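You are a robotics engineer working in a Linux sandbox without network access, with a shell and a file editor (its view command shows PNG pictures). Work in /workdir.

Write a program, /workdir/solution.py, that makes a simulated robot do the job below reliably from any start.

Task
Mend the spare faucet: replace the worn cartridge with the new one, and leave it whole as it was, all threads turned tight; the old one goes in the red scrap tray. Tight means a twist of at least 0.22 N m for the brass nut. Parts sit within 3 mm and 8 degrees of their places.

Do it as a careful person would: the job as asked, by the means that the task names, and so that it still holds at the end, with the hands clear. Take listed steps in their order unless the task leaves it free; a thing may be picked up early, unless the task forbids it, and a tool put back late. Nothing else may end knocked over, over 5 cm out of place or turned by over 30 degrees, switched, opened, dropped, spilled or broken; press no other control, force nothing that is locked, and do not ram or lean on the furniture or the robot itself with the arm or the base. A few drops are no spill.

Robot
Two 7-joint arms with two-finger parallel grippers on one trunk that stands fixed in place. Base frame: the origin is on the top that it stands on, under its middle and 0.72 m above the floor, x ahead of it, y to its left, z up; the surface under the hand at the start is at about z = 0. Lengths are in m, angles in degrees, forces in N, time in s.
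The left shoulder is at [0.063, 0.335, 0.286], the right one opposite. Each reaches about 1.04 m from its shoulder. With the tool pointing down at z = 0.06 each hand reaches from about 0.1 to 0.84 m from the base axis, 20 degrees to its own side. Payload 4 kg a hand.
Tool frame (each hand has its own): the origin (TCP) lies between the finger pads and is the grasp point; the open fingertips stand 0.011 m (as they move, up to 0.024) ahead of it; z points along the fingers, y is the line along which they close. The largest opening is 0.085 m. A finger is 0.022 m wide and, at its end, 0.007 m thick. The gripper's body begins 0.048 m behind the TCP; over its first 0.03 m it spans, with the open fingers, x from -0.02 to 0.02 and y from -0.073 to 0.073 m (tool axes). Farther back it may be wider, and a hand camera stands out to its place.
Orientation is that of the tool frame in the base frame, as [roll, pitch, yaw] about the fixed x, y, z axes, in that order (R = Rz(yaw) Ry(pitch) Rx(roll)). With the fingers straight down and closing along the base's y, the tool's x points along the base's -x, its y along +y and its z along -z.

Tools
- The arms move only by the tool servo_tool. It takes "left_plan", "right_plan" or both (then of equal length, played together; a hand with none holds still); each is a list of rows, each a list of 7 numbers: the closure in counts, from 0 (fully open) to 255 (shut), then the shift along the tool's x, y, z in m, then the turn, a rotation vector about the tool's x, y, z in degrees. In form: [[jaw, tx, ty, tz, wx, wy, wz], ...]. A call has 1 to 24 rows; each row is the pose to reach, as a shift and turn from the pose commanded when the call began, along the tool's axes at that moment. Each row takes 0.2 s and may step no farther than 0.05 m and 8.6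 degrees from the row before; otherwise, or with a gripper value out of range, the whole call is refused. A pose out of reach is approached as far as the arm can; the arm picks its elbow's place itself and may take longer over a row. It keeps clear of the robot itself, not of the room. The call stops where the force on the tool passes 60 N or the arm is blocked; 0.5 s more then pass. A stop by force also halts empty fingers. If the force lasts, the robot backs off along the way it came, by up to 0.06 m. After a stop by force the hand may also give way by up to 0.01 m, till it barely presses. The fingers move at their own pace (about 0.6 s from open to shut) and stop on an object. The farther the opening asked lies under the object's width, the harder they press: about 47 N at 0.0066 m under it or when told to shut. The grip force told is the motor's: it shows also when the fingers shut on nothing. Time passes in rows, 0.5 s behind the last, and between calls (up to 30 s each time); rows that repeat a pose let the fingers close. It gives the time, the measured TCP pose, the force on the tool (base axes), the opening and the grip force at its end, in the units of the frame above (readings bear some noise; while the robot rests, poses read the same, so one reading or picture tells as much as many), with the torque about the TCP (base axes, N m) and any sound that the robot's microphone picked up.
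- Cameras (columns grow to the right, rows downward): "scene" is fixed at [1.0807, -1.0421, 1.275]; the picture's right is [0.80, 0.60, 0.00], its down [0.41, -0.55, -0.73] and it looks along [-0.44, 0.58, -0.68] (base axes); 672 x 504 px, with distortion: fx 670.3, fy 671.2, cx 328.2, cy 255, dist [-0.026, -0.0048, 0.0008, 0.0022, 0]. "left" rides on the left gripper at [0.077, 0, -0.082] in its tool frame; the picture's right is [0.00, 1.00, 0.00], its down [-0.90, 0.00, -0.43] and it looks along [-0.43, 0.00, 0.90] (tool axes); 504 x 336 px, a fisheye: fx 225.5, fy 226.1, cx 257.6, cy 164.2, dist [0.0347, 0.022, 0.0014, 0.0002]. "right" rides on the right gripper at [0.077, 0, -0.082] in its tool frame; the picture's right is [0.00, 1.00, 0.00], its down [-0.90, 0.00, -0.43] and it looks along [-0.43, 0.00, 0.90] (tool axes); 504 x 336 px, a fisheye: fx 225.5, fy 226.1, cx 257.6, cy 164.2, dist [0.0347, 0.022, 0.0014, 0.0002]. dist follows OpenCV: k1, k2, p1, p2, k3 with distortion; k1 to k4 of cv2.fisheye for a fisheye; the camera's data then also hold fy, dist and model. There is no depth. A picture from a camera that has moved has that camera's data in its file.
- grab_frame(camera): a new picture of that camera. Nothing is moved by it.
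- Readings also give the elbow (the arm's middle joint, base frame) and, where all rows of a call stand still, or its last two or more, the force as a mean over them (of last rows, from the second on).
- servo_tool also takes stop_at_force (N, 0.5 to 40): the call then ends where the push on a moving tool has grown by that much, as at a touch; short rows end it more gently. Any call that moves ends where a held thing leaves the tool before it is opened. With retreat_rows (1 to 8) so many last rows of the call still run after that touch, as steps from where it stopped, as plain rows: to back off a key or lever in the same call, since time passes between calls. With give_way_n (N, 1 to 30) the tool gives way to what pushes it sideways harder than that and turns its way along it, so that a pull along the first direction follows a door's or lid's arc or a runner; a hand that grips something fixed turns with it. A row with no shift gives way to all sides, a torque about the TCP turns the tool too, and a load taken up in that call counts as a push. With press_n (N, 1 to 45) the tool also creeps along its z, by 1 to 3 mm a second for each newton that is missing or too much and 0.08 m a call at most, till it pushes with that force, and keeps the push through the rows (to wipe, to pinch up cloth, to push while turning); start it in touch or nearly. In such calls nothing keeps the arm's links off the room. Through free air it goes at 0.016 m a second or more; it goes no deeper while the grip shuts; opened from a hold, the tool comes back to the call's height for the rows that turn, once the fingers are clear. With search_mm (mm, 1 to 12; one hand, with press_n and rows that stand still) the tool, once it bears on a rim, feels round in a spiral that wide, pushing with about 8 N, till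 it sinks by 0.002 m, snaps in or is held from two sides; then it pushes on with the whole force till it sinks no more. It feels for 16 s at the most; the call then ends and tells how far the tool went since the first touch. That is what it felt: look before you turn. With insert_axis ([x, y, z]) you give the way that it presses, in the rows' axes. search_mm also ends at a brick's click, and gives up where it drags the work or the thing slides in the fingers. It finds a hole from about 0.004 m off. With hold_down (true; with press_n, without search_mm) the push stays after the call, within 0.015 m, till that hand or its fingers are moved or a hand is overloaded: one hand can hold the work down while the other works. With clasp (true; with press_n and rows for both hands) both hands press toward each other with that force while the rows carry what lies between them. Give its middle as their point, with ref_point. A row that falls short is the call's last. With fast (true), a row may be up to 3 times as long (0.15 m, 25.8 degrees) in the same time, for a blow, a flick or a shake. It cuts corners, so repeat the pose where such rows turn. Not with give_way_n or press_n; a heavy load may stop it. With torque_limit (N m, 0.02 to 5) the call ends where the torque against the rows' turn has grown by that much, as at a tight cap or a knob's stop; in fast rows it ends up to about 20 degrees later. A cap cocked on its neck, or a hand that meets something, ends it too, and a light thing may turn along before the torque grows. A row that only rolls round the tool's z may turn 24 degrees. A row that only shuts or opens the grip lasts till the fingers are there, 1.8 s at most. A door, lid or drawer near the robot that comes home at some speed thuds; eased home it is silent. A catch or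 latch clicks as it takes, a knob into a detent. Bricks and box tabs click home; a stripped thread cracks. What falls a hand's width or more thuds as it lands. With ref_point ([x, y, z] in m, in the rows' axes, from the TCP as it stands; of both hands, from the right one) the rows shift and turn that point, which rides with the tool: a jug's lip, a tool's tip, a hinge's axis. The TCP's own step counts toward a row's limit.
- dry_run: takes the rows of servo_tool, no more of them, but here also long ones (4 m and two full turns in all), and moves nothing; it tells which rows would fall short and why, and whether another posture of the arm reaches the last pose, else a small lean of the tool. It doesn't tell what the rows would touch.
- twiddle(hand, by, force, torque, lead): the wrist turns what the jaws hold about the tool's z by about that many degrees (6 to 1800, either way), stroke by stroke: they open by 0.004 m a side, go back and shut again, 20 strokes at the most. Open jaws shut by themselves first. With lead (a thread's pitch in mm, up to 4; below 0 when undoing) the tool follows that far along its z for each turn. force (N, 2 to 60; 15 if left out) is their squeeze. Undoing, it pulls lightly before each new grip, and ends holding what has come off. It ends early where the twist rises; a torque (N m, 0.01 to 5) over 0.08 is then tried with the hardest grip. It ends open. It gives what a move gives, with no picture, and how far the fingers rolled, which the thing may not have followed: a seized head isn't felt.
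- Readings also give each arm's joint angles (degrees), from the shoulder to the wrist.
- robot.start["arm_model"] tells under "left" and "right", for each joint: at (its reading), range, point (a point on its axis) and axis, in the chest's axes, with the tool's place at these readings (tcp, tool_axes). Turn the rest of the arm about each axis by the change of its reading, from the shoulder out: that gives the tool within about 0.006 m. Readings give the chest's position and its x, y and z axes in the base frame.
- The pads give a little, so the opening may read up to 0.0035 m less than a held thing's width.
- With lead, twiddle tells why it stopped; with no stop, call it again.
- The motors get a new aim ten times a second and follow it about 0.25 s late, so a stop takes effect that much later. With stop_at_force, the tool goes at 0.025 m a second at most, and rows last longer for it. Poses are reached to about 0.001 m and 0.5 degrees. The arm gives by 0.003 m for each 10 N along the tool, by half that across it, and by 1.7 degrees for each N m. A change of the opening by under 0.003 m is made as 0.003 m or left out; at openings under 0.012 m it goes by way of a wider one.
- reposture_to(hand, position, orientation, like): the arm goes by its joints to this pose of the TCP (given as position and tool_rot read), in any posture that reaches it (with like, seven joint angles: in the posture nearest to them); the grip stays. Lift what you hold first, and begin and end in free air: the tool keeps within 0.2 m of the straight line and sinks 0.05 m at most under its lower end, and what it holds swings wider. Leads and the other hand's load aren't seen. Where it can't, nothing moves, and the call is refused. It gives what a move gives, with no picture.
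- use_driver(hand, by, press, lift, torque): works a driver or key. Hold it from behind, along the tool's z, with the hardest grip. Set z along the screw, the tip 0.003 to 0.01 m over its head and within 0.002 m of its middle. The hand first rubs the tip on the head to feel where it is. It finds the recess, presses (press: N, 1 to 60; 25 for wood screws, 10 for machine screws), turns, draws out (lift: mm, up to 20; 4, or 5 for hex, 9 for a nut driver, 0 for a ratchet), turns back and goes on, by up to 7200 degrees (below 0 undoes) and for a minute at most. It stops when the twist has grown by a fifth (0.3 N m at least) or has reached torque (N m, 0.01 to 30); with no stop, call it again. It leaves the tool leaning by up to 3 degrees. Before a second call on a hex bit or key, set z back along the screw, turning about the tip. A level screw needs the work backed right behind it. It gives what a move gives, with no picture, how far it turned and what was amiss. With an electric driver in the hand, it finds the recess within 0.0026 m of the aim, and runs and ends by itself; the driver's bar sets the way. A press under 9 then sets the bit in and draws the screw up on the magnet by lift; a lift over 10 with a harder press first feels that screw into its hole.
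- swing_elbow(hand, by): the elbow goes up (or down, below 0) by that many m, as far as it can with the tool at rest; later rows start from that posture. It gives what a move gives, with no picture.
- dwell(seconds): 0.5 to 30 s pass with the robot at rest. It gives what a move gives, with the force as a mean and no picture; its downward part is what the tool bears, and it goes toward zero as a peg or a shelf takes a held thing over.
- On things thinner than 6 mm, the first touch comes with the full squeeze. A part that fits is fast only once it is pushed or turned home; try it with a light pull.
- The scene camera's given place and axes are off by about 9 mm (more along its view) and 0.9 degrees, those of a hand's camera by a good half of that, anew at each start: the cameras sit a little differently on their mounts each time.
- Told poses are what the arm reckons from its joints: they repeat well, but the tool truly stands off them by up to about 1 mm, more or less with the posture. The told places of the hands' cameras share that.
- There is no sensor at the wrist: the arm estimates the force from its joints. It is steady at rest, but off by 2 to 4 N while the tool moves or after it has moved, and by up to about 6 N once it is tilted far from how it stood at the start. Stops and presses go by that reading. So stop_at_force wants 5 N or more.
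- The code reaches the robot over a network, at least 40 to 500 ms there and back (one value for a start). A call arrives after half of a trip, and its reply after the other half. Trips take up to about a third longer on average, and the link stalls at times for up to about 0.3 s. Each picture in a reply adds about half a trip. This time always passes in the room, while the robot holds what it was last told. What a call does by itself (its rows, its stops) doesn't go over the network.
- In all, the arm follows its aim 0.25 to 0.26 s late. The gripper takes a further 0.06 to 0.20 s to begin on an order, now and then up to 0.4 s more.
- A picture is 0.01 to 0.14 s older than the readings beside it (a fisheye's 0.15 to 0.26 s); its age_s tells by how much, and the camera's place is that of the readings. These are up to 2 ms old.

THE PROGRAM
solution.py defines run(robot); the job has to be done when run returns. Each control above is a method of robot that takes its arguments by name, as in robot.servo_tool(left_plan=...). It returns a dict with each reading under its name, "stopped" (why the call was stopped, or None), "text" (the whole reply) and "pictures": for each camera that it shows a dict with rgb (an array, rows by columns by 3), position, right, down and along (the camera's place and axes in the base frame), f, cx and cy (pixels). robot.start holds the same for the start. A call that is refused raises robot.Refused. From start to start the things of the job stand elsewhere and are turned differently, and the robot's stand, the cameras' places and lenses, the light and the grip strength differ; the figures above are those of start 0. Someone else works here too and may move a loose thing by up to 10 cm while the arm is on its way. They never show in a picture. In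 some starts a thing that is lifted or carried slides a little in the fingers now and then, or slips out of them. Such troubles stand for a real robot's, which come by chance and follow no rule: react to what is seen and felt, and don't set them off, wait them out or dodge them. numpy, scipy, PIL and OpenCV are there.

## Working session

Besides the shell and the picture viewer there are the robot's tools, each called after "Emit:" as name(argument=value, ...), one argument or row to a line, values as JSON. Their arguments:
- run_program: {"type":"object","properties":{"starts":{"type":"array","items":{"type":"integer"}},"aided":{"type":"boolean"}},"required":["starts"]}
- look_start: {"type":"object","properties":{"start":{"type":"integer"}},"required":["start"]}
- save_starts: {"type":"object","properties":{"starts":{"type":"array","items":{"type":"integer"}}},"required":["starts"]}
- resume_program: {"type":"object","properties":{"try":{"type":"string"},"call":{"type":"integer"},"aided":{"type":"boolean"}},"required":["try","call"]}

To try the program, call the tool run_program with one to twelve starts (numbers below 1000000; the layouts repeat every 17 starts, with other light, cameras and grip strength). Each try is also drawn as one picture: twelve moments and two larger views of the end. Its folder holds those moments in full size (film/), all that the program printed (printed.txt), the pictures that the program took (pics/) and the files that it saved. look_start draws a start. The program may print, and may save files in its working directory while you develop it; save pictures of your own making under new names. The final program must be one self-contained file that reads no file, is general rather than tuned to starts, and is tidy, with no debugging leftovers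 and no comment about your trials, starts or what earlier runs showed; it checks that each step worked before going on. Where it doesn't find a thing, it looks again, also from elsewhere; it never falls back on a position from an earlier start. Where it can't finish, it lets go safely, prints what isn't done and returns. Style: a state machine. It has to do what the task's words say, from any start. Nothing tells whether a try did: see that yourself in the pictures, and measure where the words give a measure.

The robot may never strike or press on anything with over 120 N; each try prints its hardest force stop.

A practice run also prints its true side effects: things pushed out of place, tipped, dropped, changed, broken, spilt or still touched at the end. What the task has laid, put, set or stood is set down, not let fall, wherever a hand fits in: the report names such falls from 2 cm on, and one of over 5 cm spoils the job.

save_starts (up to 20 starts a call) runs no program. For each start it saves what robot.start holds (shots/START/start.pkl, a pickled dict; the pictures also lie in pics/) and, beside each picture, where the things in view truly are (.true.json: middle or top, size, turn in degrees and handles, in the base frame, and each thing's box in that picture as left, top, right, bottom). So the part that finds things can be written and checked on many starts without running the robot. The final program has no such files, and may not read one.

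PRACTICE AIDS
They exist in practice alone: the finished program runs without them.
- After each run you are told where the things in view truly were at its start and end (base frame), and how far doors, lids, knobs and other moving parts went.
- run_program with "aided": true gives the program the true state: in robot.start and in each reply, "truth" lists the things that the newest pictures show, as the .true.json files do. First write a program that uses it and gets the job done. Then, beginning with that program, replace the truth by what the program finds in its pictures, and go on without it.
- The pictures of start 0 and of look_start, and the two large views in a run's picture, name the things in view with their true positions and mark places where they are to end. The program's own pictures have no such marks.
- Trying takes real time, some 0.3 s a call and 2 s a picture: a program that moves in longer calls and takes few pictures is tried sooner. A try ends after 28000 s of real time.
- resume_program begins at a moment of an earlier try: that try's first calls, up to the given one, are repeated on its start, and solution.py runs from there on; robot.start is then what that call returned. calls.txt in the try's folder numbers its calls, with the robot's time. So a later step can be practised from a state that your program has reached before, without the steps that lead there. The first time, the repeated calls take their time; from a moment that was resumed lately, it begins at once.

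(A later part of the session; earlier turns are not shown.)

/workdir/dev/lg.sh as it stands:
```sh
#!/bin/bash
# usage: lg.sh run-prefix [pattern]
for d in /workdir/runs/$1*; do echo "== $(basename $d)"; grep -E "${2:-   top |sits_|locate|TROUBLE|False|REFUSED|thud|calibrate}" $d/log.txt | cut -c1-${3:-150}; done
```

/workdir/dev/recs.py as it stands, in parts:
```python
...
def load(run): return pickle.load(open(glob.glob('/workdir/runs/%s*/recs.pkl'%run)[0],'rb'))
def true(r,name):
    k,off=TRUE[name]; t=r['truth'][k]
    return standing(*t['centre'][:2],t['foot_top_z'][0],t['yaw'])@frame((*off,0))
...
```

```bash
cd /workdir; cat dev/src/90_job.py dev/debug.py dev/recs.py dev/ed.py dev/lay.py
```

```text
# ---------------------------------------------------------------- the job

MOST_TROUBLES = 6
MOST_REGRIPS = 2
HOLD_FORCE = 38
TIGHT = 0.55        # N m; the reading is rough, so this is well over the 0.22 that counts as tight
PITCH = 0.0015
THREAD = 0.0045     # the nut is this much higher when it is free
STROKE_OPENING = 0.052
PECKS = [(0, 0, 0)] + [(*(0.0012 * direction(a))[:2], turn) for a, turn in
                       ((0, 3), (180, -3), (90, -3), (270, 3), (45, 6), (225, -6), (135, 0), (315, 0))]


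class Job:
    """The state machine. Each state is a method that returns the next state; most go back to decide."""

    def __init__(self, robot):
        self.link = Link(robot)
        self.worker, self.holder = arms = [Arm(self.link, side) for side in ("left", "right")]
        self.room = Room(arms)
        self.eyes = Eyes(self.link, self.room)
        self.planner = Planner(self.room)
        self.to_remove = [HANDLE, DOME, NUT, WORN]
        self.to_place = [WORN, NEW, NUT, DOME, HANDLE]
        self.unsure = set()     # things that are not where they were
        self.tops = {}          # for each seat, the height at which its part was felt before it was taken off
        self.hold = None        # while the board is held: the pose that the holder came from
        self.regrips = 0
        self.troubles = 0

    def run(self):
        state = self.survey
        while state:
            try:
                state = state()
            except Trouble as trouble:
                print(f"{state.__name__}: {trouble}")
                self.troubles += 1
                state = self.recover if self.troubles < MOST_TROUBLES else self.give_up

    # ---- getting ready

    def survey(self):
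        self.eyes.survey()
        for arm in self.room.arms:
            self.room.travel(arm, rest_pose(arm))
        faucet = place_of(self.room.things["faucet"])
        self.worker, self.holder = sorted(self.room.arms, key=lambda arm: flat_distance(arm.shoulder, faucet))
        return self.choose_worker

    def choose_worker(self):
        self.eyes.calibrate(self.worker)
        if self.planner.fitness(self.holder) > self.planner.fitness(self.worker):
            self.room.travel(self.worker, rest_pose(self.worker))
            self.worker, self.holder = self.holder, self.worker
            self.eyes.calibrate(self.worker)
        return self.decide

    def decide(self):
        if not self.room.things:
            return self.survey
        if self.worker.side not in self.eyes.mounts:
            return self.choose_worker
        if self.hold is not None and (not self.to_remove or "faucet" in self.unsure):
            return self.release_board
        if self.unsure:
            return self.look_again
        if self.worker.held:
            is_due = not self.to_remove and self.worker.held.part is self.to_place[0]
            return self.deliver if is_due else self.park
        if self.to_remove:
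            return self.take_off if self.hold is not None else self.hold_board
        if self.to_place:
            return self.check_seat if self.to_place[0] in self.room.mounted else self.fetch
        return self.finish

    def look_again(self):
        name = min(self.unsure)
        self.eyes.study(self.worker, name)
        self.unsure.remove(name)
        return self.decide

    def hold_board(self):
        holder = self.holder
        self.hover_upright()
        chosen = self.planner.first_with_route(holder, self.planner.holds(holder), lambda poses: poses[1])
        if chosen is None:
            raise Trouble("the board cannot be held")
        pose, entry = chosen
        self.room.travel(holder, entry)
        self.hold = entry
        self.expect("faucet", 0.004)
        holder.glide(raised(pose, 0.03))
        holder.glide(raised(pose, 0.008))
        if not holder.touch(pose[2, 3] - 0.012, 8) or abs(holder.height - pose[2, 3]) > 0.006:
            raise Trouble("the fingers did not land on the board")
        holder.press(HOLD_FORCE, hold_down=True)
        return self.decide

    def release_board(self):
        if self.holder.height < self.hold[2, 3] - 0.06:
            self.holder.lift(0.035, 0.005)
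        self.holder.glide(self.hold)
        self.hold = None
        self.room.travel(self.holder, rest_pose(self.holder))
        return self.decide

    # ---- taking apart

    def take_off(self):
        part = self.to_remove[0]
        if self.holder.push < HOLD_FORCE / 2:
            raise Trouble("the board is no longer held down")
        if part.seat not in self.tops:
            self.tops[part.seat] = self.feel_top(part)
            self.worker.rise(self.upright_pose()[2, 3])
        return self.unscrew if part is NUT else self.pull_off

    def unscrew(self):
        worker = self.worker
        seat = self.room.seat(NUT)
        azimuth = self.planner.stroke_azimuth(worker, yaw_of(self.room.things["nut"]), 60)
        start = pointing_down(place_of(seat @ NUT_FLATS.pose), azimuth)
        self.hover_over_faucet(raised(start, NUT.lift - 0.007))
        worker.set_jaws(STROKE_OPENING)
        self.descend(start)
        free = 0
        for stroke in range(16):
            self.grip_flats(raised(start, min(stroke * PITCH * STROKE / 360, THREAD)))
            worker.unhindered(worker.roll(-STROKE, advance=-PITCH * STROKE / 360, torque_limit=1.2))
            height = worker.height
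            worker.lift(0.004, 0.002)
            free = free + 1 if worker.height - height > 0.003 else 0
            worker.lift(-0.004, 0.002)
            self.room.things["nut"] = standing(*seat[:2, 3], NUT.seat + THREAD, yaw_of(worker.pose))
            worker.set_jaws(STROKE_OPENING)
            if free == 2:
                worker.rise(start[2, 3] + NUT.lift - 0.007)
                return self.pull_off
            worker.unhindered(worker.roll(STROKE))
        raise Trouble("the nut does not come free")

    def pull_off(self):
        worker, part = self.worker, self.to_remove[0]
        pose = self.room.things[part.name]
        grasp = self.planner.grasp_to_pull(worker, part)
        self.hover_over_faucet(hover(part, pose, grasp))
        self.grip(part, pose, grasp)
        height = worker.height
        for force in range(6, 46, 2):
            if worker.press(-force, rows=5)["stopped"] or worker.height > height + 0.012:
                break
        if worker.height < height + 0.012:
            worker.lift(0.03, 0.03)
        if worker.height < height + 0.012:
            raise Trouble(f"the {part.name} does not come off")
        self.check_grip(grasp)
        self.room.mounted.remove(self.to_remove.pop(0))
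        self.lift_clear(part, pose, grasp)
        return self.decide

    # ---- moving parts

    def park(self):
        self.set_down(self.planner.parking_pose(self.worker))
        return self.decide

    def fetch(self):
        worker, part = self.worker, self.to_place[0]
        self.unsure.add(part.name)
        self.eyes.study(worker, part.name)
        self.unsure.remove(part.name)
        pose = self.room.things[part.name]
        grasp = self.planner.grasp_to_fetch(worker, part, self.eyes.saw_key)
        self.room.travel(worker, hover(part, pose, grasp))
        self.expect(part.name, 0.004)
        self.grip(part, pose, grasp)
        self.lift_clear(part, pose, grasp)
        return self.decide

    def deliver(self):
        worker = self.worker
        part, grasp = worker.held.part, worker.held.grasp
        self.goal = self.planner.goal_for(worker)
        if self.goal is None:
            self.regrips += 1
            return self.park if self.regrips <= MOST_REGRIPS + 3 else self.give_up
        if part is WORN:
            return self.scrap
        self.hover_over_faucet(hover(part, self.goal, grasp))
        self.check_grip(grasp)
        if not self.eyes.sits_well(worker) and self.regrips < MOST_REGRIPS:
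            self.regrips += 1
            return self.park
        return self.screw_on if part is NUT else self.push_in

    def scrap(self):
        worker = self.worker
        self.room.travel(worker, raised(hover(WORN, self.goal, worker.held.grasp), 0.03))
        self.expect("red tray", 0.02)
        self.set_down(self.goal)
        self.to_place.remove(WORN)
        self.unsure.add("faucet")
        return self.decide

    # ---- putting together

    def push_in(self):
        worker = self.worker
        part, grasp = worker.held.part, worker.held.grasp
        for x, y, turn in PECKS:
            pose = self.goal @ standing(x, y, 0, turn)
            home = (pose @ grasp.pose)[2, 3]
            worker.settle(raised(pose @ grasp.pose, part.lift - 0.008))
            self.link.sounds = ""
            worker.touch(home - 0.004, 8)
            for force in (15, 22, 28):
                if "snap" not in self.link.sounds:
                    worker.press(force)
            is_in = "snap" in self.link.sounds or worker.height < home + 0.008
            worker.ease_off()
            self.check_grip(grasp)
            if is_in:
                self.leave_on_faucet()
                return self.decide
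            worker.rise(home + part.lift)
            if not self.eyes.sits_well(worker):
                break
        worker.held.is_true = False
        raise Trouble(f"the {part.name} does not go in")

    def screw_on(self):
        worker = self.worker
        start = self.goal @ worker.held.grasp.pose
        for x, y, _ in PECKS:
            worker.settle(raised(nudged(start, (x, y, 0, 0, 0, 0)), NUT.lift - 0.008))
            worker.touch(start[2, 3], 7)
            self.check_grip(worker.held.grasp)
            if worker.height < start[2, 3] + 0.015:
                break
            worker.rise(start[2, 3] + NUT.lift)
        else:
            raise Trouble("the nut does not go on")
        worker.roll(STROKE, advance=PITCH * STROKE / 360, torque_limit=TIGHT, press_n=6)
        yaw = yaw_of(worker.pose @ inverse(worker.held.grasp.pose))
        worker.ease_off()
        self.leave_on_faucet()
        self.room.things["nut"] = standing(*self.goal[:3, 3], yaw)
        return self.tighten

    def tighten(self):
        worker = self.worker
        place = place_of(self.room.seat(NUT) @ NUT_FLATS.pose)
        azimuth = self.planner.stroke_azimuth(worker, yaw_of(self.room.things["nut"]), 60) + STROKE
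        self.hover_over_faucet(pointing_down(place + (NUT.lift - 0.007) * UP, azimuth))
        worker.set_jaws(STROKE_OPENING)
        self.descend(pointing_down(place + THREAD * UP, azimuth))
        for stroke in range(1, 16):
            azimuth += wrap(yaw_of(self.room.things["nut"]) - azimuth, 60)
            self.grip_flats(pointing_down(place + max(THREAD - stroke * PITCH * STROKE / 360, 0) * UP, azimuth))
            is_tight = (worker.roll(STROKE, advance=PITCH * STROKE / 360, torque_limit=TIGHT)["stopped"]
                        and worker.roll(20, 2, torque_limit=TIGHT)["stopped"])
            self.check_grip(NUT_FLATS)
            self.room.things["nut"] = standing(*self.room.seat(NUT)[:3, 3], yaw_of(worker.pose))
            worker.set_jaws(STROKE_OPENING)
            if is_tight:
                worker.rise(place[2] + NUT.lift - 0.007)
                return self.check_seat
            worker.unhindered(worker.roll(-STROKE))
        self.to_remove.append(NUT)
        raise Trouble("the nut does not take the thread")

    def check_seat(self):
        """Feel whether the part just fitted is as low as it was, and press it home where it is not."""
        worker, part = self.worker, self.to_place[0]
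        proud = self.feel_top(part) - self.tops[part.seat]
        for force in () if part is NUT else (30, 38, 45):
            if proud > 0.0006:
                worker.press(force)
                worker.lift(0.004 + force * GIVE)
                worker.touch(worker.height - 0.01)
                proud = worker.height - self.tops[part.seat]
        worker.rise(self.upright_pose()[2, 3])
        if abs(proud) > 0.0012:
            self.to_remove.append(part)
            raise Trouble(f"the {part.name} stands {proud * 1000:.1f} mm off its seat")
        self.to_place.pop(0)
        self.regrips = 0
        return self.decide

    # ---- ending

    def finish(self):
        self.worker.set_jaws(WIDEST)
        self.room.travel(self.worker, rest_pose(self.worker))
        print("The faucet is mended.")

    def recover(self):
        """Get the hands out of touch, and note what is no longer sure."""
        worker = self.worker
        if worker.held and abs(worker.width - worker.held.grasp.width) > 0.003:
            return None
        worker.ease_off()
        if not worker.held:
            worker.set_jaws(min(worker.width + SPARE_OPENING, WIDEST))
        worker.rise(min(worker.height + 0.07, 0.225))
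        return self.decide if self.hold is None else self.release_board

    def give_up(self):
        return None

    # ---- steps that several states share

    def expect(self, name, tolerance):
        if not self.eyes.confirm(self.worker, name, tolerance):
            self.unsure.add(name)
            raise Trouble(f"the {name} is not in its place")

    def upright_pose(self):
        """The worker's pose straight over the faucet."""
        azimuth = self.planner.stroke_azimuth(self.worker, 0, 30) + STROKE / 2
        return pointing_down(place_of(self.room.things["faucet"]) + 0.225 * UP, azimuth)

    def hover_upright(self):
        self.hover_over_faucet(self.upright_pose())

    def hover_over_faucet(self, pose):
        if not self.worker.held and self.worker.opening < WIDEST:
            self.worker.set_jaws(WIDEST)
        self.room.travel(self.worker, pose)
        self.expect("faucet", 0.003)

    def feel_top(self, part):
        """The tool's height with the fingertips on top of a part on the faucet."""
        worker, (top, opening) = self.worker, part.top
        height = part.seat + top + fingertip_reach(opening)
        self.hover_upright()
        worker.set_jaws(opening)
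        worker.settle(raised(self.upright_pose(), min(height + 0.025 - 0.225, 0)))
        if not worker.touch(height - 0.008):
            raise Trouble(f"the {part.name} is not felt on the faucet")
        return worker.height

    def descend(self, pose):
        """Bring the open jaws down round a part."""
        self.worker.settle(raised(pose, min(self.worker.height - pose[2, 3], 0.04)))
        if self.worker.touch(pose[2, 3], 10) and self.worker.height > pose[2, 3] + 0.003:
            raise Trouble("the fingers met something on their way down")
        self.worker.settle(pose)

    def grip(self, part, pose, grasp):
        self.worker.set_jaws(grasp.width + SPARE_OPENING)
        self.descend(pose @ grasp.pose)
        self.worker.set_jaws(0)
        self.check_grip(grasp)

    def grip_flats(self, pose):
        self.worker.settle(pose)
        self.worker.set_jaws(0)
        self.check_grip(NUT_FLATS)

    def check_grip(self, grasp):
        if abs(self.worker.width - grasp.width) > 0.003:
            raise Trouble(f"the jaws are {self.worker.width * 1000:.1f} mm apart, not {grasp.width * 1000:.1f} mm")

    def lift_clear(self, part, pose, grasp):
        self.worker.held = Held(part, grasp)
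        del self.room.things[part.name]
        self.worker.rise(hover(part, pose, grasp)[2, 3])
        self.check_grip(grasp)

    def let_go(self, pose):
        """Open the jaws, leaving the part at a pose, and rise."""
        part, grasp = self.worker.held.part, self.worker.held.grasp
        self.worker.set_jaws(grasp.width + SPARE_OPENING)
        self.worker.held = None
        self.room.put(part.name, pose)
        self.worker.rise(hover(part, pose, grasp)[2, 3])

    def leave_on_faucet(self):
        self.room.mounted.append(self.worker.held.part)
        self.let_go(self.goal)

    def set_down(self, pose):
        worker = self.worker
        part, grasp = worker.held.part, worker.held.grasp
        tool = pose @ grasp.pose
        self.room.travel(worker, hover(part, pose, grasp))
        worker.glide(raised(tool, 0.025))
        if not worker.touch(tool[2, 3] - 0.008, 6):
            raise Trouble(f"nothing is felt under the {part.name}")
        self.check_grip(grasp)
        self.let_go(pose)
        worker.set_jaws(WIDEST)
        self.expect(part.name, 0.005)


def run(robot):
    Job(robot).run()


# ---- development wrapper (not part of the final program)
import pickle, time, sys, traceback
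TRUE={'faucet':('spare faucet body',(0,0.04)),'handle':('chrome handle',(0,0.0355)),'dome':('chrome dome',(0,0)),'nut':('brass nut',(0,0)),
      'new cartridge':('new cartridge',(-0.001,0)),'worn cartridge':('worn cartridge',(-0.001,0)),'leaflet':('faucet leaflet',(0,0)),'red tray':('red scrap tray',(0,0))}
D=dict(truth={},fresh=[],recs=[],log=[],job=None,state='')
def _true(name):
    k,off=TRUE[name]; t=D['truth'].get(k)
    return None if t is None else standing(*t['centre'][:2],t['foot_top_z'][0],t['yaw'])@frame((*off,0))
def _err(name,pose):
    T=_true(name)
    if T is None or pose is None: return ''
    d=inverse(T)@pose; return 'err[%.1f %.1f %.1f|%.1f]'%(*(d[:3,3]*1000),yaw_of(d))+(' TILT%d'%D['truth'][TRUE[name][0]]['tilt'] if D['truth'][TRUE[name][0]].get('tilt',0)>4 else '')
def L(*a): D['log'].append('%6.1f '%D['job'].link.reading['time_s']+' '.join(str(x) for x in a))
def _wrap(cls,name):
    def deco(f):
        old=getattr(cls,name)
        def g(self,*a,**k): return f(old,self,*a,**k)
        g.__name__=name; setattr(cls,name,g); return f
    return deco
@_wrap(Link,'call')
def _(old,s,tool,**a):
    try: r=old(s,tool,**a)
    except Refusal as e: L('  REFUSED',np.round(a.get('position',0),3),np.round(a.get('orientation',0)),np.round(a.get('like',0)),'from',np.round(s.reading.get(a.get('hand','left')+'_joint angles')),str(e)[:300]); raise
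    tr={t['name']:t for t in r.get('truth') or []}; D['truth'].update(tr); D['n']=D.get('n',0)+1
    if tr: D['fresh']=list(tr)
    side=a.get('hand') or ('left' if 'left_plan' in a else 'right' if 'right_plan' in a else None)
    if side:
        opt={k:v for k,v in a.items() if k in('stop_at_force','press_n','torque_limit','search_mm')}
        L('     #%d'%D['n'],tool[:5],side[0],opt or '',np.round(r[side+'_position'],4).tolist(),'az %.1f'%r[side+'_tool_rot'][2],'F',np.round(r[side+'_wrist_force']).tolist(),'Mz',r[side+'_moment'][2],'w',r[side+'_grip_width'],r.get('heard') or '',(r['stopped'] or '').replace('stopped ','STOP ')[:100])
    return r
@_wrap(Eyes,'grab')
def _(old,s,camera,subjects=()):
    r=old(s,camera,subjects); j=D['job']
    D['recs'].append(dict(tag=D['state'],subjects=subjects,camera=camera,picture=r[1],covers=[c.astype(np.float32) for c in r[2]],cast=s.casts.get(camera),mount=s.mounts.get(camera,np.eye(4)),things=dict(s.room.things),n=D.get('n'),
        held=[(a.side,a.held.part.name,a.held.grasp.pose) for a in s.room.arms if a.held],reading={k:v for k,v in s.link.reading.items() if k not in('pictures','truth','text','arm_model')},truth=dict(D['truth']),fresh=list(D['fresh'])))
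    return r
_agreement=agreement; AG=[]
def agreement(*a):
    r=_agreement(*a); AG.append(r); return r
def _ag(): s=' '.join('%.2f'%a for a in AG[-8:]); AG.clear(); return 'ag '+s
@_wrap(Eyes,'calibrate')
def _(old,s,arm):
    try: old(s,arm)
    finally: L('  calibrate',arm.side,_err('faucet',s.room.things['faucet']),_ag())
@_wrap(Eyes,'locate')
def _(old,s,name,views,*a):
    AG.clear(); r=old(s,name,views,*a); L('  locate',name,len(views),_err(name,r) if r is not None else 'NONE',_ag(),'rec',len(D['recs'])); return r
@_wrap(Eyes,'confirm')
def _(old,s,arm,name,tol):
    AG.clear(); r=old(s,arm,name,tol); L('  confirm',name,r,_err(name,s.room.things[name]),_ag(),'rec',len(D['recs'])-1); return r
@_wrap(Eyes,'sits_well')
def _(old,s,arm):
    AG.clear(); r=old(s,arm); h=arm.held; L('  sits_well',h.part.name,r,_err(h.part.name,arm.pose@inverse(h.grasp.pose)),_ag(),'lean',h.grasp.lean,'az %.0f'%yaw_of(h.grasp.pose),'rec',len(D['recs'])-1); return r
@_wrap(Job,'feel_top')
def _(old,s,part):
    r=old(s,part); L('  top',part.name,'%.4f'%r,'was %.4f'%s.tops.get(part.seat,0)); return r
for _n in [n for n in ('survey choose_worker look_again hold_board release_board take_off unscrew pull_off park fetch deliver scrap push_in screw_on tighten check_seat finish recover give_up check_result set_upright hand_over').split() if hasattr(Job,n)]:
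    @_wrap(Job,_n)
    def _(old,s,_n=_n):
        D['state']=_n; D['states'].append((D['n'],s.link.reading['time_s'],_n,_dump(s))); L(_n.upper(),'n',D['n'],'cpu %.0f'%time.process_time())
        try: return old(s)
        except Trouble as t: L('  TROUBLE',t); raise
import io,os
def _ids():
    o={'part '+n:p for n,p in PARTS.items()}
    for n,p in PARTS.items():
        for a in('grasps','guides'): o.update({'%s %s %d'%(n,a,i):g for i,g in enumerate(getattr(p,a))})
    return o
IDS=_ids(); REV={id(v):k for k,v in IDS.items()}
def _dump(job):
    f=io.BytesIO(); p=pickle.Pickler(f)
    p.persistent_id=lambda o: 'link' if o is job.link else 'class '+o.__name__ if o in CLS_ID.get(id(o),()) else REV.get(id(o))
    p.dump((job,D['truth'])); return f.getvalue()
CLS_ID={id(c):(c,) for c in list(globals().values()) if isinstance(c,type) and c.__module__==Job.__module__}
def _load(data,link):
    u=pickle.Unpickler(io.BytesIO(data)); u.persistent_load=lambda k: link if k=='link' else globals()[k[6:]] if k.startswith('class ') else IDS[k]
    return u.load()
def start(robot):
    D.update(truth={},fresh=[],recs=[],log=[],n=0,states=[]); t=robot.start['time_s']
    if t==0: job=Job(robot); first=None
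    else:
        run_name=open('/workdir/dev/resume.txt').read().strip(); link=Link(robot)
        link.reading={**pickle.load(open('/workdir/shots/0/start.pkl','rb')),**robot.start}
        n,_,name,data=[x for x in pickle.load(open('/workdir/runs/%s/states.pkl'%run_name,'rb')) if abs(x[1]-t)<0.06][0]
        job,D['truth']=_load(data,link); D['n']=n; first=name
    D['job']=job; return job,first
def run(robot):
    job,first=start(robot)
    try:
        if 'experiment' in globals(): experiment(job)
        elif first: _s=Job.survey; Job.survey=getattr(Job,first); job.run()
        else: job.run()
    except Exception: print(traceback.format_exc()[-700:])
    finally:
        print('t %.0f calls %d cpu %.0f worker %s troubles %d'%(job.link.reading['time_s'],D['n'],time.process_time(),job.worker.side,job.troubles))
        pickle.dump(D['recs'],open('recs.pkl','wb')); pickle.dump(D['states'],open('states.pkl','wb')); open('log.txt','w').write('\n'.join(D['log'])+'\n')
import sys; sys.path.insert(0,'/workdir/dev')
from tools import *
from lay import *
TRUE={'faucet':('spare faucet body',(0,0.04)),'handle':('chrome handle',(0,0.0355)),'dome':('chrome dome',(0,0)),'nut':('brass nut',(0,0)),
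      'new cartridge':('new cartridge',(-0.001,0)),'worn cartridge':('worn cartridge',(-0.001,0)),'leaflet':('faucet leaflet',(0,0)),'red tray':('red scrap tray',(0,0))}
def load(run): return pickle.load(open(glob.glob('/workdir/runs/%s*/recs.pkl'%run)[0],'rb'))
def true(r,name):
    k,off=TRUE[name]; t=r['truth'][k]
    return standing(*t['centre'][:2],t['foot_top_z'][0],t['yaw'])@frame((*off,0))
def view(r,mount=None):
    v=View(r['picture'],r['cast'] if r['cast'] is not None else commonest_tint(r['picture']['rgb'])); v.camera=v.told@(r['mount'] if mount is None else mount); v.hide([c.astype(float) for c in r['covers']]); v.rec=r
    if r['camera']!='scene':
        rd=r['reading']; s=r['camera']; v.tool=frame(rd[s+'_position']); v.tool[:3,:3]=Rotation.from_euler('xyz',rd[s+'_tool_rot'],degrees=True).as_matrix()
    return v
def world(R,k,mounted=()):
    r=R[k]; link=Link(FakeRobot({**layouts()[0][1],**r['reading']})); arms=[Arm(link,s) for s in('left','right')]; room=Room(arms); room.things=dict(r['things']); room.mounted=list(mounted)
    room.bare_spots=Mosaic([view(x) for x in R[:7]],*TABLE_AREA,0.01).free_spots(0.05)
    return link,arms,room
def diff(A,B):
    d=inverse(A)@B; return np.r_[d[:3,3]*1000,turn_of(d)]
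def fmt(x): return ' '.join('%5.1f'%a for a in x)
def draw(shape,v,pose,half=None,size=500,centre=None,label='',marks=True):
    t=Trace(shape,v,pose); P=t.pixels
    c=(P.min(0)+P.max(0))/2 if centre is None else v.project(apply(pose,centre)); half=half or (P.max(0)-P.min(0)).max()/2+8; sc=size/2/half
    M=np.float32([[sc,0,size/2-sc*c[0]],[0,sc,size/2-sc*c[1]]]); im=cv2.warpAffine(np.ascontiguousarray(v.picture['rgb']),M,(size,size),flags=cv2.INTER_CUBIC)
    m,w=t.misses(1.0)
    for p,ww in zip(P,w) if marks else ():
        q=M@np.r_[p,1]; cv2.circle(im,tuple((q*16).astype(int)),20,(int(255*(1-ww)),int(255*ww),255*(ww<0.5).item()),-1,cv2.LINE_AA,4)
    cv2.putText(im,label,(3,12),0,0.45,(255,255,0),1); return im
def strength(shape,v,pose):
    t=Trace(shape,v,pose)
    if not len(t.points): return 0
    return t.lengths@t.profiles(np.zeros(1))[1][:,0]/(t.lengths.sum()+10)
def tune(p,keys,score,steps=(0.001,0.0005,0.00025),rounds=1):
    p=dict(p); best=score(p)
    for st in steps:
        for _ in range(rounds):
            for k in keys:
                for sg in(1,-1):
                    while True:
                        q=dict(p); q[k]+=sg*st
                        try: s=score(q)
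                        except Exception as e: break
                        if s<=best: break
                        p,best=q,s
    print('%.3f'%best,{k:round(p[k],4) for k in keys}); return p
def sub(f,*pairs):
    p='/workdir/dev/src/'+f if not f.startswith('/') else f
    import glob
    if not f.startswith('/'): p,=glob.glob(p+'*')
    s=open(p).read()
    for a,b in zip(pairs[::2],pairs[1::2]):
        if isinstance(a,tuple):
            i=s.index(a[0]); j=s.index(a[1],i+1) if a[1] else len(s); s=s[:i]+b+s[j:]
        else:
            assert s.count(a)==1,(s.count(a),a); s=s.replace(a,b)
    open(p,'w').write(s)
import sys,glob,pickle,os
sys.path.insert(0,'/workdir/dev')
def source():
    g={}
    src=''.join(open(f).read() for f in sorted(glob.glob('/workdir/dev/src/*.py')))
    open('/tmp/src_all.py','w').write(src)
    import types
    m=types.ModuleType('src_all'); sys.modules['src_all']=m
    exec(compile(src,'/tmp/src_all.py','exec'),m.__dict__); return m.__dict__
globals().update({k:v for k,v in source().items() if not k.startswith('__')})
def things_from(tr):
    th={}
    t=tr['faucet leaflet']; th['leaflet']=standing(*t['centre'][:2],0,t['yaw'])
    t=tr['new cartridge']; th['new cartridge']=C=standing(*t['centre'][:2],t['foot_top_z'][0],t['yaw'])
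    t=tr['spare faucet body']; th['faucet']=F=standing(*t['centre'][:2],0,t['yaw'])@frame((0,0.04,0)); th['handle']=raised(F,0.156)
    t=tr.get('white spares tray'); th['white tray']=standing(*t['centre'][:2],0,t['yaw']) if t else raised(C,-0.004)
    t=tr['fct scrap']; th['red tray']=standing(*t['top'][:2],0,t['yaw'])
    return th
def layouts():
    f='/workdir/dev/layouts.pkl'
    if not os.path.exists(f):
        out={}
        for d in sorted(glob.glob('/workdir/runs/02[35]_start1*')):
            r=pickle.load(open(d+'/recs.pkl','rb')); out[int(d.split('start')[1])%17]=(r[-1]['truth'],r[0]['reading'])
        pickle.dump(out,open(f,'wb'))
    return dict(sorted(pickle.load(open(f,'rb')).items()))
class FakeRobot:
    def __init__(s,start): s.start=start
def setup(n):
    tr,rd=layouts()[n]; link=Link(FakeRobot(rd)); arms=[Arm(link,s) for s in('left','right')]; room=Room(arms); room.things=things_from(tr)
    return link,arms,room
def put(arm,T):
    arm.link.reading[arm.side+'_joint angles']=arm.posture(T)*JOINT_SIGNS[arm.side]
    arm.link.reading[arm.side+'_position']=T[:3,3].copy(); arm.link.reading[arm.side+'_tool_rot']=Rotation.from_matrix(T[:3,:3]).as_euler('xyz',degrees=True)
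```

```bash
cd /workdir; for s in 141 144; do echo == $s; grep -n -B8 -A3 "left the tool" runs/038_start$s/log.txt | cut -c1-230 | head -30; done; echo; dev/lg.sh 038_start144 'calibrate|TROUBLE|CHOOSE' 170; dev/lg.sh 038_start145 'locate|TROUBLE' 170 | tail -8
```

```text
== 141
77- 186.8      #77 servo r  [0.665, -0.0655, 0.1967] az 4.4 F [-1.0, 1.0, 1.0] Mz -0.05 w 0.0739  
78- 190.2      #78 servo r {'stop_at_force': 10} [0.6649, -0.0651, 0.1564] az 4.5 F [-1.0, 1.0, 2.0] Mz -0.08 w 0.0739  
79- 192.0      #79 servo r  [0.6649, -0.0665, 0.1571] az 4.4 F [-2.0, -0.0, 4.0] Mz -0.08 w 0.0505  
80- 193.6      #80 servo r {'press_n': 6} [0.6649, -0.0653, 0.1697] az 4.4 F [-2.0, -0.0, 1.0] Mz 0.03 w 0.0505 pop 
81- 195.6      #81 servo r  [0.6651, -0.0654, 0.2163] az 4.4 F [-1.0, -0.0, 1.0] Mz 0.0 w 0.0505  
82- 195.6 PARK n 81 cpu 5
83- 198.8      #82 repos r  [0.4568, -0.2198, 0.1702] az -4.1 F [-0.0, -0.0, -1.0] Mz 0.08 w 0.0505  
84- 200.8      #83 repos r  [0.4569, -0.2198, 0.0947] az -3.9 F [-0.0, 1.0, 0.0] Mz 0.14 w 0.0505  
85: 202.0      #84 servo r  [0.457, -0.2198, 0.0576] az -4.0 F [0.0, 1.0, 1.0] Mz -0.08 w 0.0221  STOP in row 4 (right hand): the held thing left the tool; the commanded pose is now the measured one
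86: 202.0   TROUBLE the right arm was stopped: stopped in row 4 (right hand): the held thing left the tool; the commanded pose is now the measured one
87- 202.0 RECOVER n 84 cpu 5
== 144
196- 822.1      #246 servo l {'press_n': 8} [0.6107, 0.0111, 0.1626] az -53.4 F [-0.0, 1.0, -1.0] Mz 0.2 w 0.0504 pop 
197- 823.7      #247 servo l {'press_n': 10} [0.6106, 0.0116, 0.1742] az -53.4 F [0.0, -0.0, -2.0] Mz 0.06 w 0.0504  
198- 825.7      #248 servo l  [0.6112, 0.0117, 0.2168] az -53.4 F [-1.0, -1.0, -0.0] Mz 0.16 w 0.0504  
199- 825.7 PARK n 248 cpu 50
200- 858.5      #249 repos l  [0.6108, 0.0118, 0.4492] az -53.4 F [-1.0, 0.0, 1.0] Mz 0.18 w 0.0504  
201- 861.2      #250 repos l  [0.3502, -0.2734, 0.4494] az -53.5 F [-1.0, -0.0, -1.0] Mz 0.36 w 0.0504  
202- 864.0      #251 repos l  [-0.0283, -0.217, 0.4494] az -122.6 F [-2.0, -1.0, 0.0] Mz 0.05 w 0.05  
203- 868.5      #252 repos l  [-0.0284, -0.2183, 0.0954] az -122.7 F [-3.0, 0.0, -2.0] Mz 0.21 w 0.05  
204: 870.0      #253 servo l  [-0.0284, -0.2169, 0.0494] az -122.6 F [-2.0, -0.0, -0.0] Mz 0.14 w 0.0011  STOP in row 5 (left hand): the held thing left the tool; the commanded pose is now the measured one
205: 870.0   TROUBLE the left arm was stopped: stopped in row 5 (left hand): the held thing left the tool; the commanded pose is now the measured one
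206- 870.0 GIVE_UP n 253 cpu 105

== 038_start144
  53.3 CHOOSE_WORKER n 15 cpu 3
 166.6   calibrate left err[0.0 0.7 0.0|0.4] ag 0.71 0.70 0.17 0.13 0.10 0.17 0.55 0.33
 166.6   TROUBLE the faucet cannot be measured
 168.2 CHOOSE_WORKER n 48 cpu 6
 291.4   calibrate left err[0.2 0.7 0.0|0.2] ag 0.72 0.73 0.17 0.09 0.13 0.18 0.50 0.35
 291.4   TROUBLE the faucet cannot be measured
 293.0 CHOOSE_WORKER n 81 cpu 8
 416.2   calibrate left err[-0.0 0.6 0.0|0.4] ag 0.69 0.73 0.15 0.10 0.10 0.17 0.55 0.33
 416.2   TROUBLE the faucet cannot be measured
 417.8 CHOOSE_WORKER n 114 cpu 11
 541.0   calibrate left err[-0.1 0.7 0.0|0.3] ag 0.72 0.73 0.15 0.10 0.11 0.18 0.54 0.34
 541.0   TROUBLE the faucet cannot be measured
 542.5 CHOOSE_WORKER n 147 cpu 14
 634.8   calibrate left err[0.3 0.5 0.0|0.6] ag 0.15 0.10 0.08 0.18 0.74 0.73 0.76 0.79
 697.2   TROUBLE there is no place to set the handle down
 870.0   TROUBLE the left arm was stopped: stopped in row 5 (left hand): the held thing left the tool; the commanded pose is now the measured one
 613.5   locate new cartridge 4 NONE ag 0.46 0.42 0.19 0.16 rec 43
 613.5   TROUBLE the new cartridge is not found
 647.4   locate new cartridge 4 NONE ag 0.43 0.45 0.21 0.16 rec 47
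 647.4   TROUBLE the new cartridge is not found
 681.2   locate new cartridge 4 NONE ag 0.42 0.49 0.19 0.18 rec 51
 681.2   TROUBLE the new cartridge is not found
 715.0   locate new cartridge 4 NONE ag 0.39 0.49 0.20 0.18 rec 55
 715.0   TROUBLE the new cartridge is not found
```

```bash
cd /workdir; grep -E "^ *[0-9.]+ [A-Z_]+ n|confirm|TROUBLE|locate|top |press_n': 38" runs/038_start136/log.txt | cut -c1-170 | head -70
```

```text
   0.0 SURVEY n 0 cpu 0
  52.6 CHOOSE_WORKER n 15 cpu 3
  79.5 HOLD_BOARD n 23 cpu 4
  87.6   confirm faucet True err[1.5 0.6 0.0|-0.1] ag 0.79 rec 11
  97.5   confirm faucet True err[1.5 0.6 0.0|-0.1] ag 0.82 rec 12
 105.4      #32 servo l {'press_n': 38} [0.5568, -0.0669, 0.0489] az 124.8 F [-10.0, 11.0, 39.0] Mz -0.25 w 0.0857  
 105.4 TAKE_OFF n 32 cpu 4
 110.7   confirm faucet True err[1.5 0.6 0.0|-0.1] ag 0.78 rec 13
 116.5   top handle 0.2072 was 0.0000
 118.2 PULL_OFF n 38 cpu 4
 122.4   confirm faucet True err[1.5 0.6 0.0|-0.1] ag 0.76 rec 14
 148.4 PARK n 57 cpu 4
 162.2   confirm handle True err[-0.1 0.6 0.0|0.4] ag 0.84 rec 15
 162.2 TAKE_OFF n 65 cpu 5
 166.9   confirm faucet True err[0.2 1.1 0.0|-0.1] ag 0.79 rec 16
 173.0   top dome 0.1783 was 0.0000
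 175.0 PULL_OFF n 72 cpu 5
 179.1   confirm faucet True err[0.2 1.1 0.0|-0.1] ag 0.79 rec 17
 196.4 PARK n 85 cpu 5
 210.2   confirm dome True err[-1.0 0.1 0.0|0.7] ag 0.81 rec 18
 210.2 TAKE_OFF n 93 cpu 5
 216.8   confirm faucet False err[-1.9 1.6 0.0|0.9] ag 0.81 rec 19
 216.8   TROUBLE the faucet is not in its place
 216.8 RECOVER n 97 cpu 5
 217.9 RELEASE_BOARD n 98 cpu 5
 230.0 LOOK_AGAIN n 101 cpu 5
 249.5   locate faucet 4 err[1.0 0.0 0.0|0.6] ag 0.71 0.78 0.80 0.81 rec 24
 249.5 HOLD_BOARD n 109 cpu 6
 257.0   confirm faucet True err[1.0 0.0 0.0|0.6] ag 0.77 rec 24
 266.9   confirm faucet True err[1.0 0.0 0.0|0.6] ag 0.80 rec 25
 274.9      #118 servo l {'press_n': 38} [0.5588, -0.0696, 0.0491] az 124.1 F [-11.0, 11.0, 39.0] Mz -0.27 w 0.0857  
 274.9 TAKE_OFF n 118 cpu 6
 280.2   confirm faucet True err[1.0 0.0 0.0|0.6] ag 0.77 rec 26
 286.7   top nut 0.1701 was 0.0000
 288.9 UNSCREW n 124 cpu 6
 292.8   confirm faucet True err[1.0 0.0 0.0|0.6] ag 0.80 rec 27
 409.8 PULL_OFF n 196 cpu 7
 414.0   confirm faucet False err[-1.6 0.9 0.0|0.6] ag 0.77 rec 28
 414.0   TROUBLE the faucet is not in its place
 414.0 RECOVER n 199 cpu 7
 416.5 RELEASE_BOARD n 201 cpu 7
 434.2 LOOK_AGAIN n 206 cpu 7
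 462.9   locate faucet 4 err[1.5 0.1 0.0|0.2] ag 0.70 0.78 0.81 0.78 rec 33
 462.9 HOLD_BOARD n 214 cpu 7
 470.4   confirm faucet True err[1.5 0.1 0.0|0.2] ag 0.77 rec 33
 480.3   confirm faucet True err[1.5 0.1 0.0|0.2] ag 0.79 rec 34
 488.2      #223 servo l {'press_n': 38} [0.5608, -0.072, 0.0488] az 124.1 F [-12.0, 10.0, 38.0] Mz -0.08 w 0.0857  
 488.2 TAKE_OFF n 223 cpu 8
 488.2 UNSCREW n 223 cpu 8
 491.7   confirm faucet True err[1.5 0.1 0.0|0.2] ag 0.79 rec 35
 500.1   TROUBLE the jaws are 40.1 mm apart, not 35.6 mm
 500.1 RECOVER n 229 cpu 8
 504.0 RELEASE_BOARD n 231 cpu 8
 516.8 HOLD_BOARD n 235 cpu 8
 521.7   confirm faucet True err[0.6 -0.3 0.0|0.2] ag 0.79 rec 36
 531.6   confirm faucet True err[0.6 -0.3 0.0|0.2] ag 0.80 rec 37
 539.6      #245 servo l {'press_n': 38} [0.5616, -0.0721, 0.0491] az 123.8 F [-11.0, 13.0, 38.0] Mz -0.31 w 0.0857  
 539.6 TAKE_OFF n 245 cpu 8
 539.6 UNSCREW n 245 cpu 8
 543.2   confirm faucet True err[0.6 -0.3 0.0|0.2] ag 0.79 rec 38
 551.3   TROUBLE the jaws are 40.1 mm apart, not 35.6 mm
 551.3 RECOVER n 251 cpu 8
 555.0 RELEASE_BOARD n 253 cpu 8
 568.0 HOLD_BOARD n 257 cpu 8
 572.9   confirm faucet True err[0.6 -0.3 0.0|0.2] ag 0.78 rec 39
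 582.9   confirm faucet True err[0.6 -0.3 0.0|0.2] ag 0.81 rec 40
 590.7      #267 servo l {'press_n': 38} [0.5617, -0.072, 0.049] az 123.9 F [-11.0, 12.0, 38.0] Mz -0.17 w 0.0857  
 590.7 TAKE_OFF n 267 cpu 9
 590.7 UNSCREW n 267 cpu 9
 594.2   confirm faucet True err[0.6 -0.3 0.0|0.2] ag 0.80 rec 41
```

```bash
cd /workdir; for r in 038_start136 038_start141 038_start145 035_start138 035_start142; do echo $r; grep -m1 -B3 "press_n': 38" runs/$r/log.txt | cut -c1-150; done; python3 - <<'E'
import sys; sys.path.insert(0,'dev')
from recs import *
for run in ('038_start136','038_start145','035_start138','035_start142'):
    R=load(run); print(run)
    for r in R:
        rd=r['reading']
        for s in('left','right'):
            if rd[s+'_wrist_force'][2]>20: print('  ',r['tag'],r['n'],np.round(rd[s+'_wrist_force']),rd[s+'_position'],np.round(true(r,'faucet')[:2,3],4))
E
```

```text
038_start136
  99.7      #29 servo l  [0.5549, -0.0682, 0.0802] az 124.5 F [1.0, 0.0, -0.0] Mz -0.11 w 0.0853  
 101.0      #30 servo l  [0.5563, -0.0669, 0.0572] az 124.7 F [1.0, -2.0, 0.0] Mz 0.16 w 0.0853  
 102.9      #31 servo l {'stop_at_force': 8} [0.5566, -0.0667, 0.0492] az 124.7 F [1.0, -1.0, -0.0] Mz -0.12 w 0.0853  STOP in row 6 (left hand): the 
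 105.4      #32 servo l {'press_n': 38} [0.5568, -0.0669, 0.0489] az 124.8 F [-10.0, 11.0, 39.0] Mz -0.25 w 0.0857  
038_start141
 104.1      #30 servo l  [0.6391, -0.0398, 0.0791] az 139.1 F [1.0, 2.0, -1.0] Mz -0.42 w 0.0851  
 105.4      #31 servo l  [0.6378, -0.0394, 0.0584] az 140.0 F [3.0, 2.0, -1.0] Mz -0.4 w 0.0851  
 107.3      #32 servo l {'stop_at_force': 8} [0.6385, -0.0396, 0.0496] az 139.7 F [1.0, 4.0, 0.0] Mz -0.49 w 0.0851  STOP in row 6 (left hand): the fo
 109.9      #33 servo l {'press_n': 38} [0.6398, -0.0404, 0.0493] az 139.6 F [-12.0, 14.0, 37.0] Mz -0.6 w 0.0861  
038_start145
  91.0      #28 servo l  [0.3262, -0.1502, 0.0793] az 52.6 F [3.0, -1.0, 1.0] Mz -0.31 w 0.0853  
  92.5      #29 servo l  [0.328, -0.1496, 0.0577] az 52.6 F [4.0, -2.0, 1.0] Mz -0.42 w 0.0853  
  94.4      #30 servo l {'stop_at_force': 8} [0.3276, -0.1496, 0.0485] az 52.7 F [2.0, -3.0, 3.0] Mz -0.13 w 0.0853  STOP in row 6 (left hand): the fo
  97.0      #31 servo l {'press_n': 38} [0.3277, -0.1497, 0.0483] az 52.6 F [-2.0, 6.0, 39.0] Mz 0.12 w 0.0855  
035_start138
  97.9      #29 servo l  [0.2636, -0.1174, 0.0794] az 64.1 F [-1.0, 1.0, 2.0] Mz 0.04 w 0.0853  
  99.3      #30 servo l  [0.2642, -0.1181, 0.0575] az 64.0 F [-1.0, -1.0, 1.0] Mz 0.03 w 0.0853  
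 100.9      #31 servo l {'stop_at_force': 8} [0.2646, -0.1183, 0.0493] az 64.1 F [-0.0, -0.0, 4.0] Mz 0.09 w 0.0853  stopped in row 6 (left hand): the
 103.5      #32 servo l {'press_n': 38} [0.2646, -0.1185, 0.0491] az 63.9 F [-2.0, 10.0, 38.0] Mz 0.21 w 0.0856  
035_start142
 106.1      #29 servo l  [0.2748, -0.1218, 0.0794] az 57.5 F [2.0, -2.0, -0.0] Mz -0.32 w 0.0851  
 107.7      #30 servo l  [0.2754, -0.1221, 0.0579] az 57.4 F [1.0, -2.0, -0.0] Mz -0.17 w 0.0851  
 109.6      #31 servo l {'stop_at_force': 8} [0.2763, -0.1218, 0.0498] az 57.2 F [1.0, -0.0, 2.0] Mz -0.02 w 0.0851  stopped in row 5 (left hand): the
 112.4      #32 servo l {'press_n': 38} [0.2763, -0.1219, 0.0496] az 57.0 F [-0.0, 8.0, 38.0] Mz 0.19 w 0.0855  
038_start136
   take_off 34 [-10.  10.  38.] [0.557, -0.067, 0.0489] [ 0.5759 -0.0987]
   pull_off 41 [-10.  10.  38.] [0.5573, -0.0675, 0.0488] [ 0.5759 -0.0987]
   park 65 [-8.  8. 37.] [0.5581, -0.0684, 0.0489] [ 0.5769 -0.0997]
   take_off 68 [-8.  8. 36.] [0.5582, -0.0685, 0.0489] [ 0.5769 -0.0997]
   pull_off 75 [-7.  8. 36.] [0.5584, -0.0687, 0.0489] [ 0.5769 -0.0997]
   park 93 [-8.  8. 38.] [0.559, -0.0693, 0.0491] [ 0.5785 -0.1   ]
   take_off 97 [-7.  7. 37.] [0.5591, -0.0695, 0.049] [ 0.5785 -0.101 ]
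   take_off 120 [-10.  10.  38.] [0.5591, -0.0696, 0.0491] [ 0.5785 -0.101 ]
   unscrew 127 [-8. 10. 36.] [0.5595, -0.0699, 0.0491] [ 0.5785 -0.101 ]
   pull_off 199 [-6.  7. 37.] [0.562, -0.0723, 0.0488] [ 0.5805 -0.103 ]
   unscrew 225 [-11.  10.  38.] [0.561, -0.072, 0.0488] [ 0.5805 -0.103 ]
   unscrew 247 [-10.  12.  38.] [0.5617, -0.0722, 0.0491] [ 0.5815 -0.103 ]
   unscrew 269 [-10.  11.  38.] [0.5619, -0.072, 0.049] [ 0.5815 -0.103 ]
   unscrew 292 [-10.   9.  37.] [0.5616, -0.0724, 0.0489] [ 0.5815 -0.104 ]
038_start145
   take_off 33 [-2.  6. 39.] [0.3278, -0.1498, 0.0483] [ 0.3028 -0.1804]
   pull_off 39 [-2.  6. 38.] [0.328, -0.1503, 0.0485] [ 0.3028 -0.1804]
   park 59 [-0.  3. 37.] [0.3283, -0.1513, 0.0482] [ 0.3028 -0.1804]
   take_off 62 [ 1.  3. 38.] [0.3284, -0.1514, 0.0482] [ 0.3028 -0.1804]
   pull_off 70 [ 0.  2. 37.] [0.3284, -0.1516, 0.0483] [ 0.3028 -0.1814]
   park 92 [ 0.  1. 36.] [0.3286, -0.152, 0.0483] [ 0.3028 -0.1814]
   take_off 95 [ 0.  0. 36.] [0.3285, -0.152, 0.0482] [ 0.3028 -0.1814]
   unscrew 102 [ 0.  1. 36.] [0.3285, -0.1521, 0.0482] [ 0.3028 -0.1814]
   pull_off 189 [ 1. -0. 36.] [0.3283, -0.1526, 0.048] [ 0.3038 -0.1824]
   park 204 [ 0. -1. 35.] [0.3283, -0.1528, 0.0479] [ 0.3038 -0.1824]
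   take_off 206 [ 0. -1. 36.] [0.3283, -0.1528, 0.0479] [ 0.3038 -0.1824]
   pull_off 213 [ 2. -0. 37.] [0.3282, -0.1528, 0.048] [ 0.3038 -0.1824]
035_start138
   take_off 34 [-1.  9. 38.] [0.2646, -0.1185, 0.0491] [ 0.2479 -0.1532]
   pull_off 41 [-0.  8. 38.] [0.2644, -0.1189, 0.049] [ 0.2479 -0.1532]
   park 66 [-1.  6. 37.] [0.2647, -0.12, 0.0489] [ 0.2479 -0.1532]
   take_off 69 [ 0.  6. 38.] [0.2647, -0.1201, 0.0489] [ 0.2479 -0.1532]
   pull_off 77 [-1.  4. 37.] [0.2648, -0.1203, 0.049] [ 0.2479 -0.1542]
   park 93 [ 0.  4. 37.] [0.2646, -0.1206, 0.049] [ 0.2479 -0.1542]
   take_off 96 [-0.  5. 37.] [0.2644, -0.1207, 0.0489] [ 0.2479 -0.1542]
   unscrew 104 [-1.  4. 37.] [0.2643, -0.1208, 0.0489] [ 0.2479 -0.1542]
   pull_off 184 [-1.  3. 37.] [0.264, -0.1211, 0.0488] [ 0.2479 -0.1542]
   park 201 [-1.  3. 36.] [0.2641, -0.1211, 0.0488] [ 0.2479 -0.1542]
   take_off 204 [-2.  2. 36.] [0.2641, -0.1211, 0.0488] [ 0.2479 -0.1542]
   take_off 228 [-3.  9. 38.] [0.2642, -0.1213, 0.0493] [ 0.2479 -0.1542]
   pull_off 235 [-0.  6. 38.] [0.2644, -0.1219, 0.0489] [ 0.2479 -0.1552]
035_start142
   take_off 34 [ 0.  7. 38.] [0.2764, -0.1219, 0.0496] [ 0.2543 -0.1533]
   pull_off 40 [ 1.  7. 38.] [0.2764, -0.1223, 0.0496] [ 0.2543 -0.1533]
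   park 61 [ 1.  4. 36.] [0.2762, -0.1231, 0.0497] [ 0.2543 -0.1543]
   take_off 64 [ 2.  4. 37.] [0.2762, -0.1232, 0.0497] [ 0.2543 -0.1543]
   pull_off 72 [ 1.  3. 36.] [0.2762, -0.1234, 0.0497] [ 0.2543 -0.1543]
   park 90 [ 1.  4. 37.] [0.2764, -0.1236, 0.0496] [ 0.2543 -0.1543]
   take_off 93 [ 1.  3. 36.] [0.2764, -0.1237, 0.0496] [ 0.2543 -0.1543]
   unscrew 102 [ 1.  2. 36.] [0.2763, -0.1238, 0.0496] [ 0.2543 -0.1543]
   pull_off 179 [ 1.  3. 38.] [0.2756, -0.1247, 0.0496] [ 0.2538 -0.1557]
   park 196 [ 1.  2. 37.] [0.2755, -0.1248, 0.0496] [ 0.2538 -0.1557]
   take_off 199 [-0.  2. 37.] [0.2755, -0.1248, 0.0496] [ 0.2538 -0.1557]
   pull_off 206 [ 1.  3. 38.] [0.2754, -0.1249, 0.0496] [ 0.2538 -0.1557]
```

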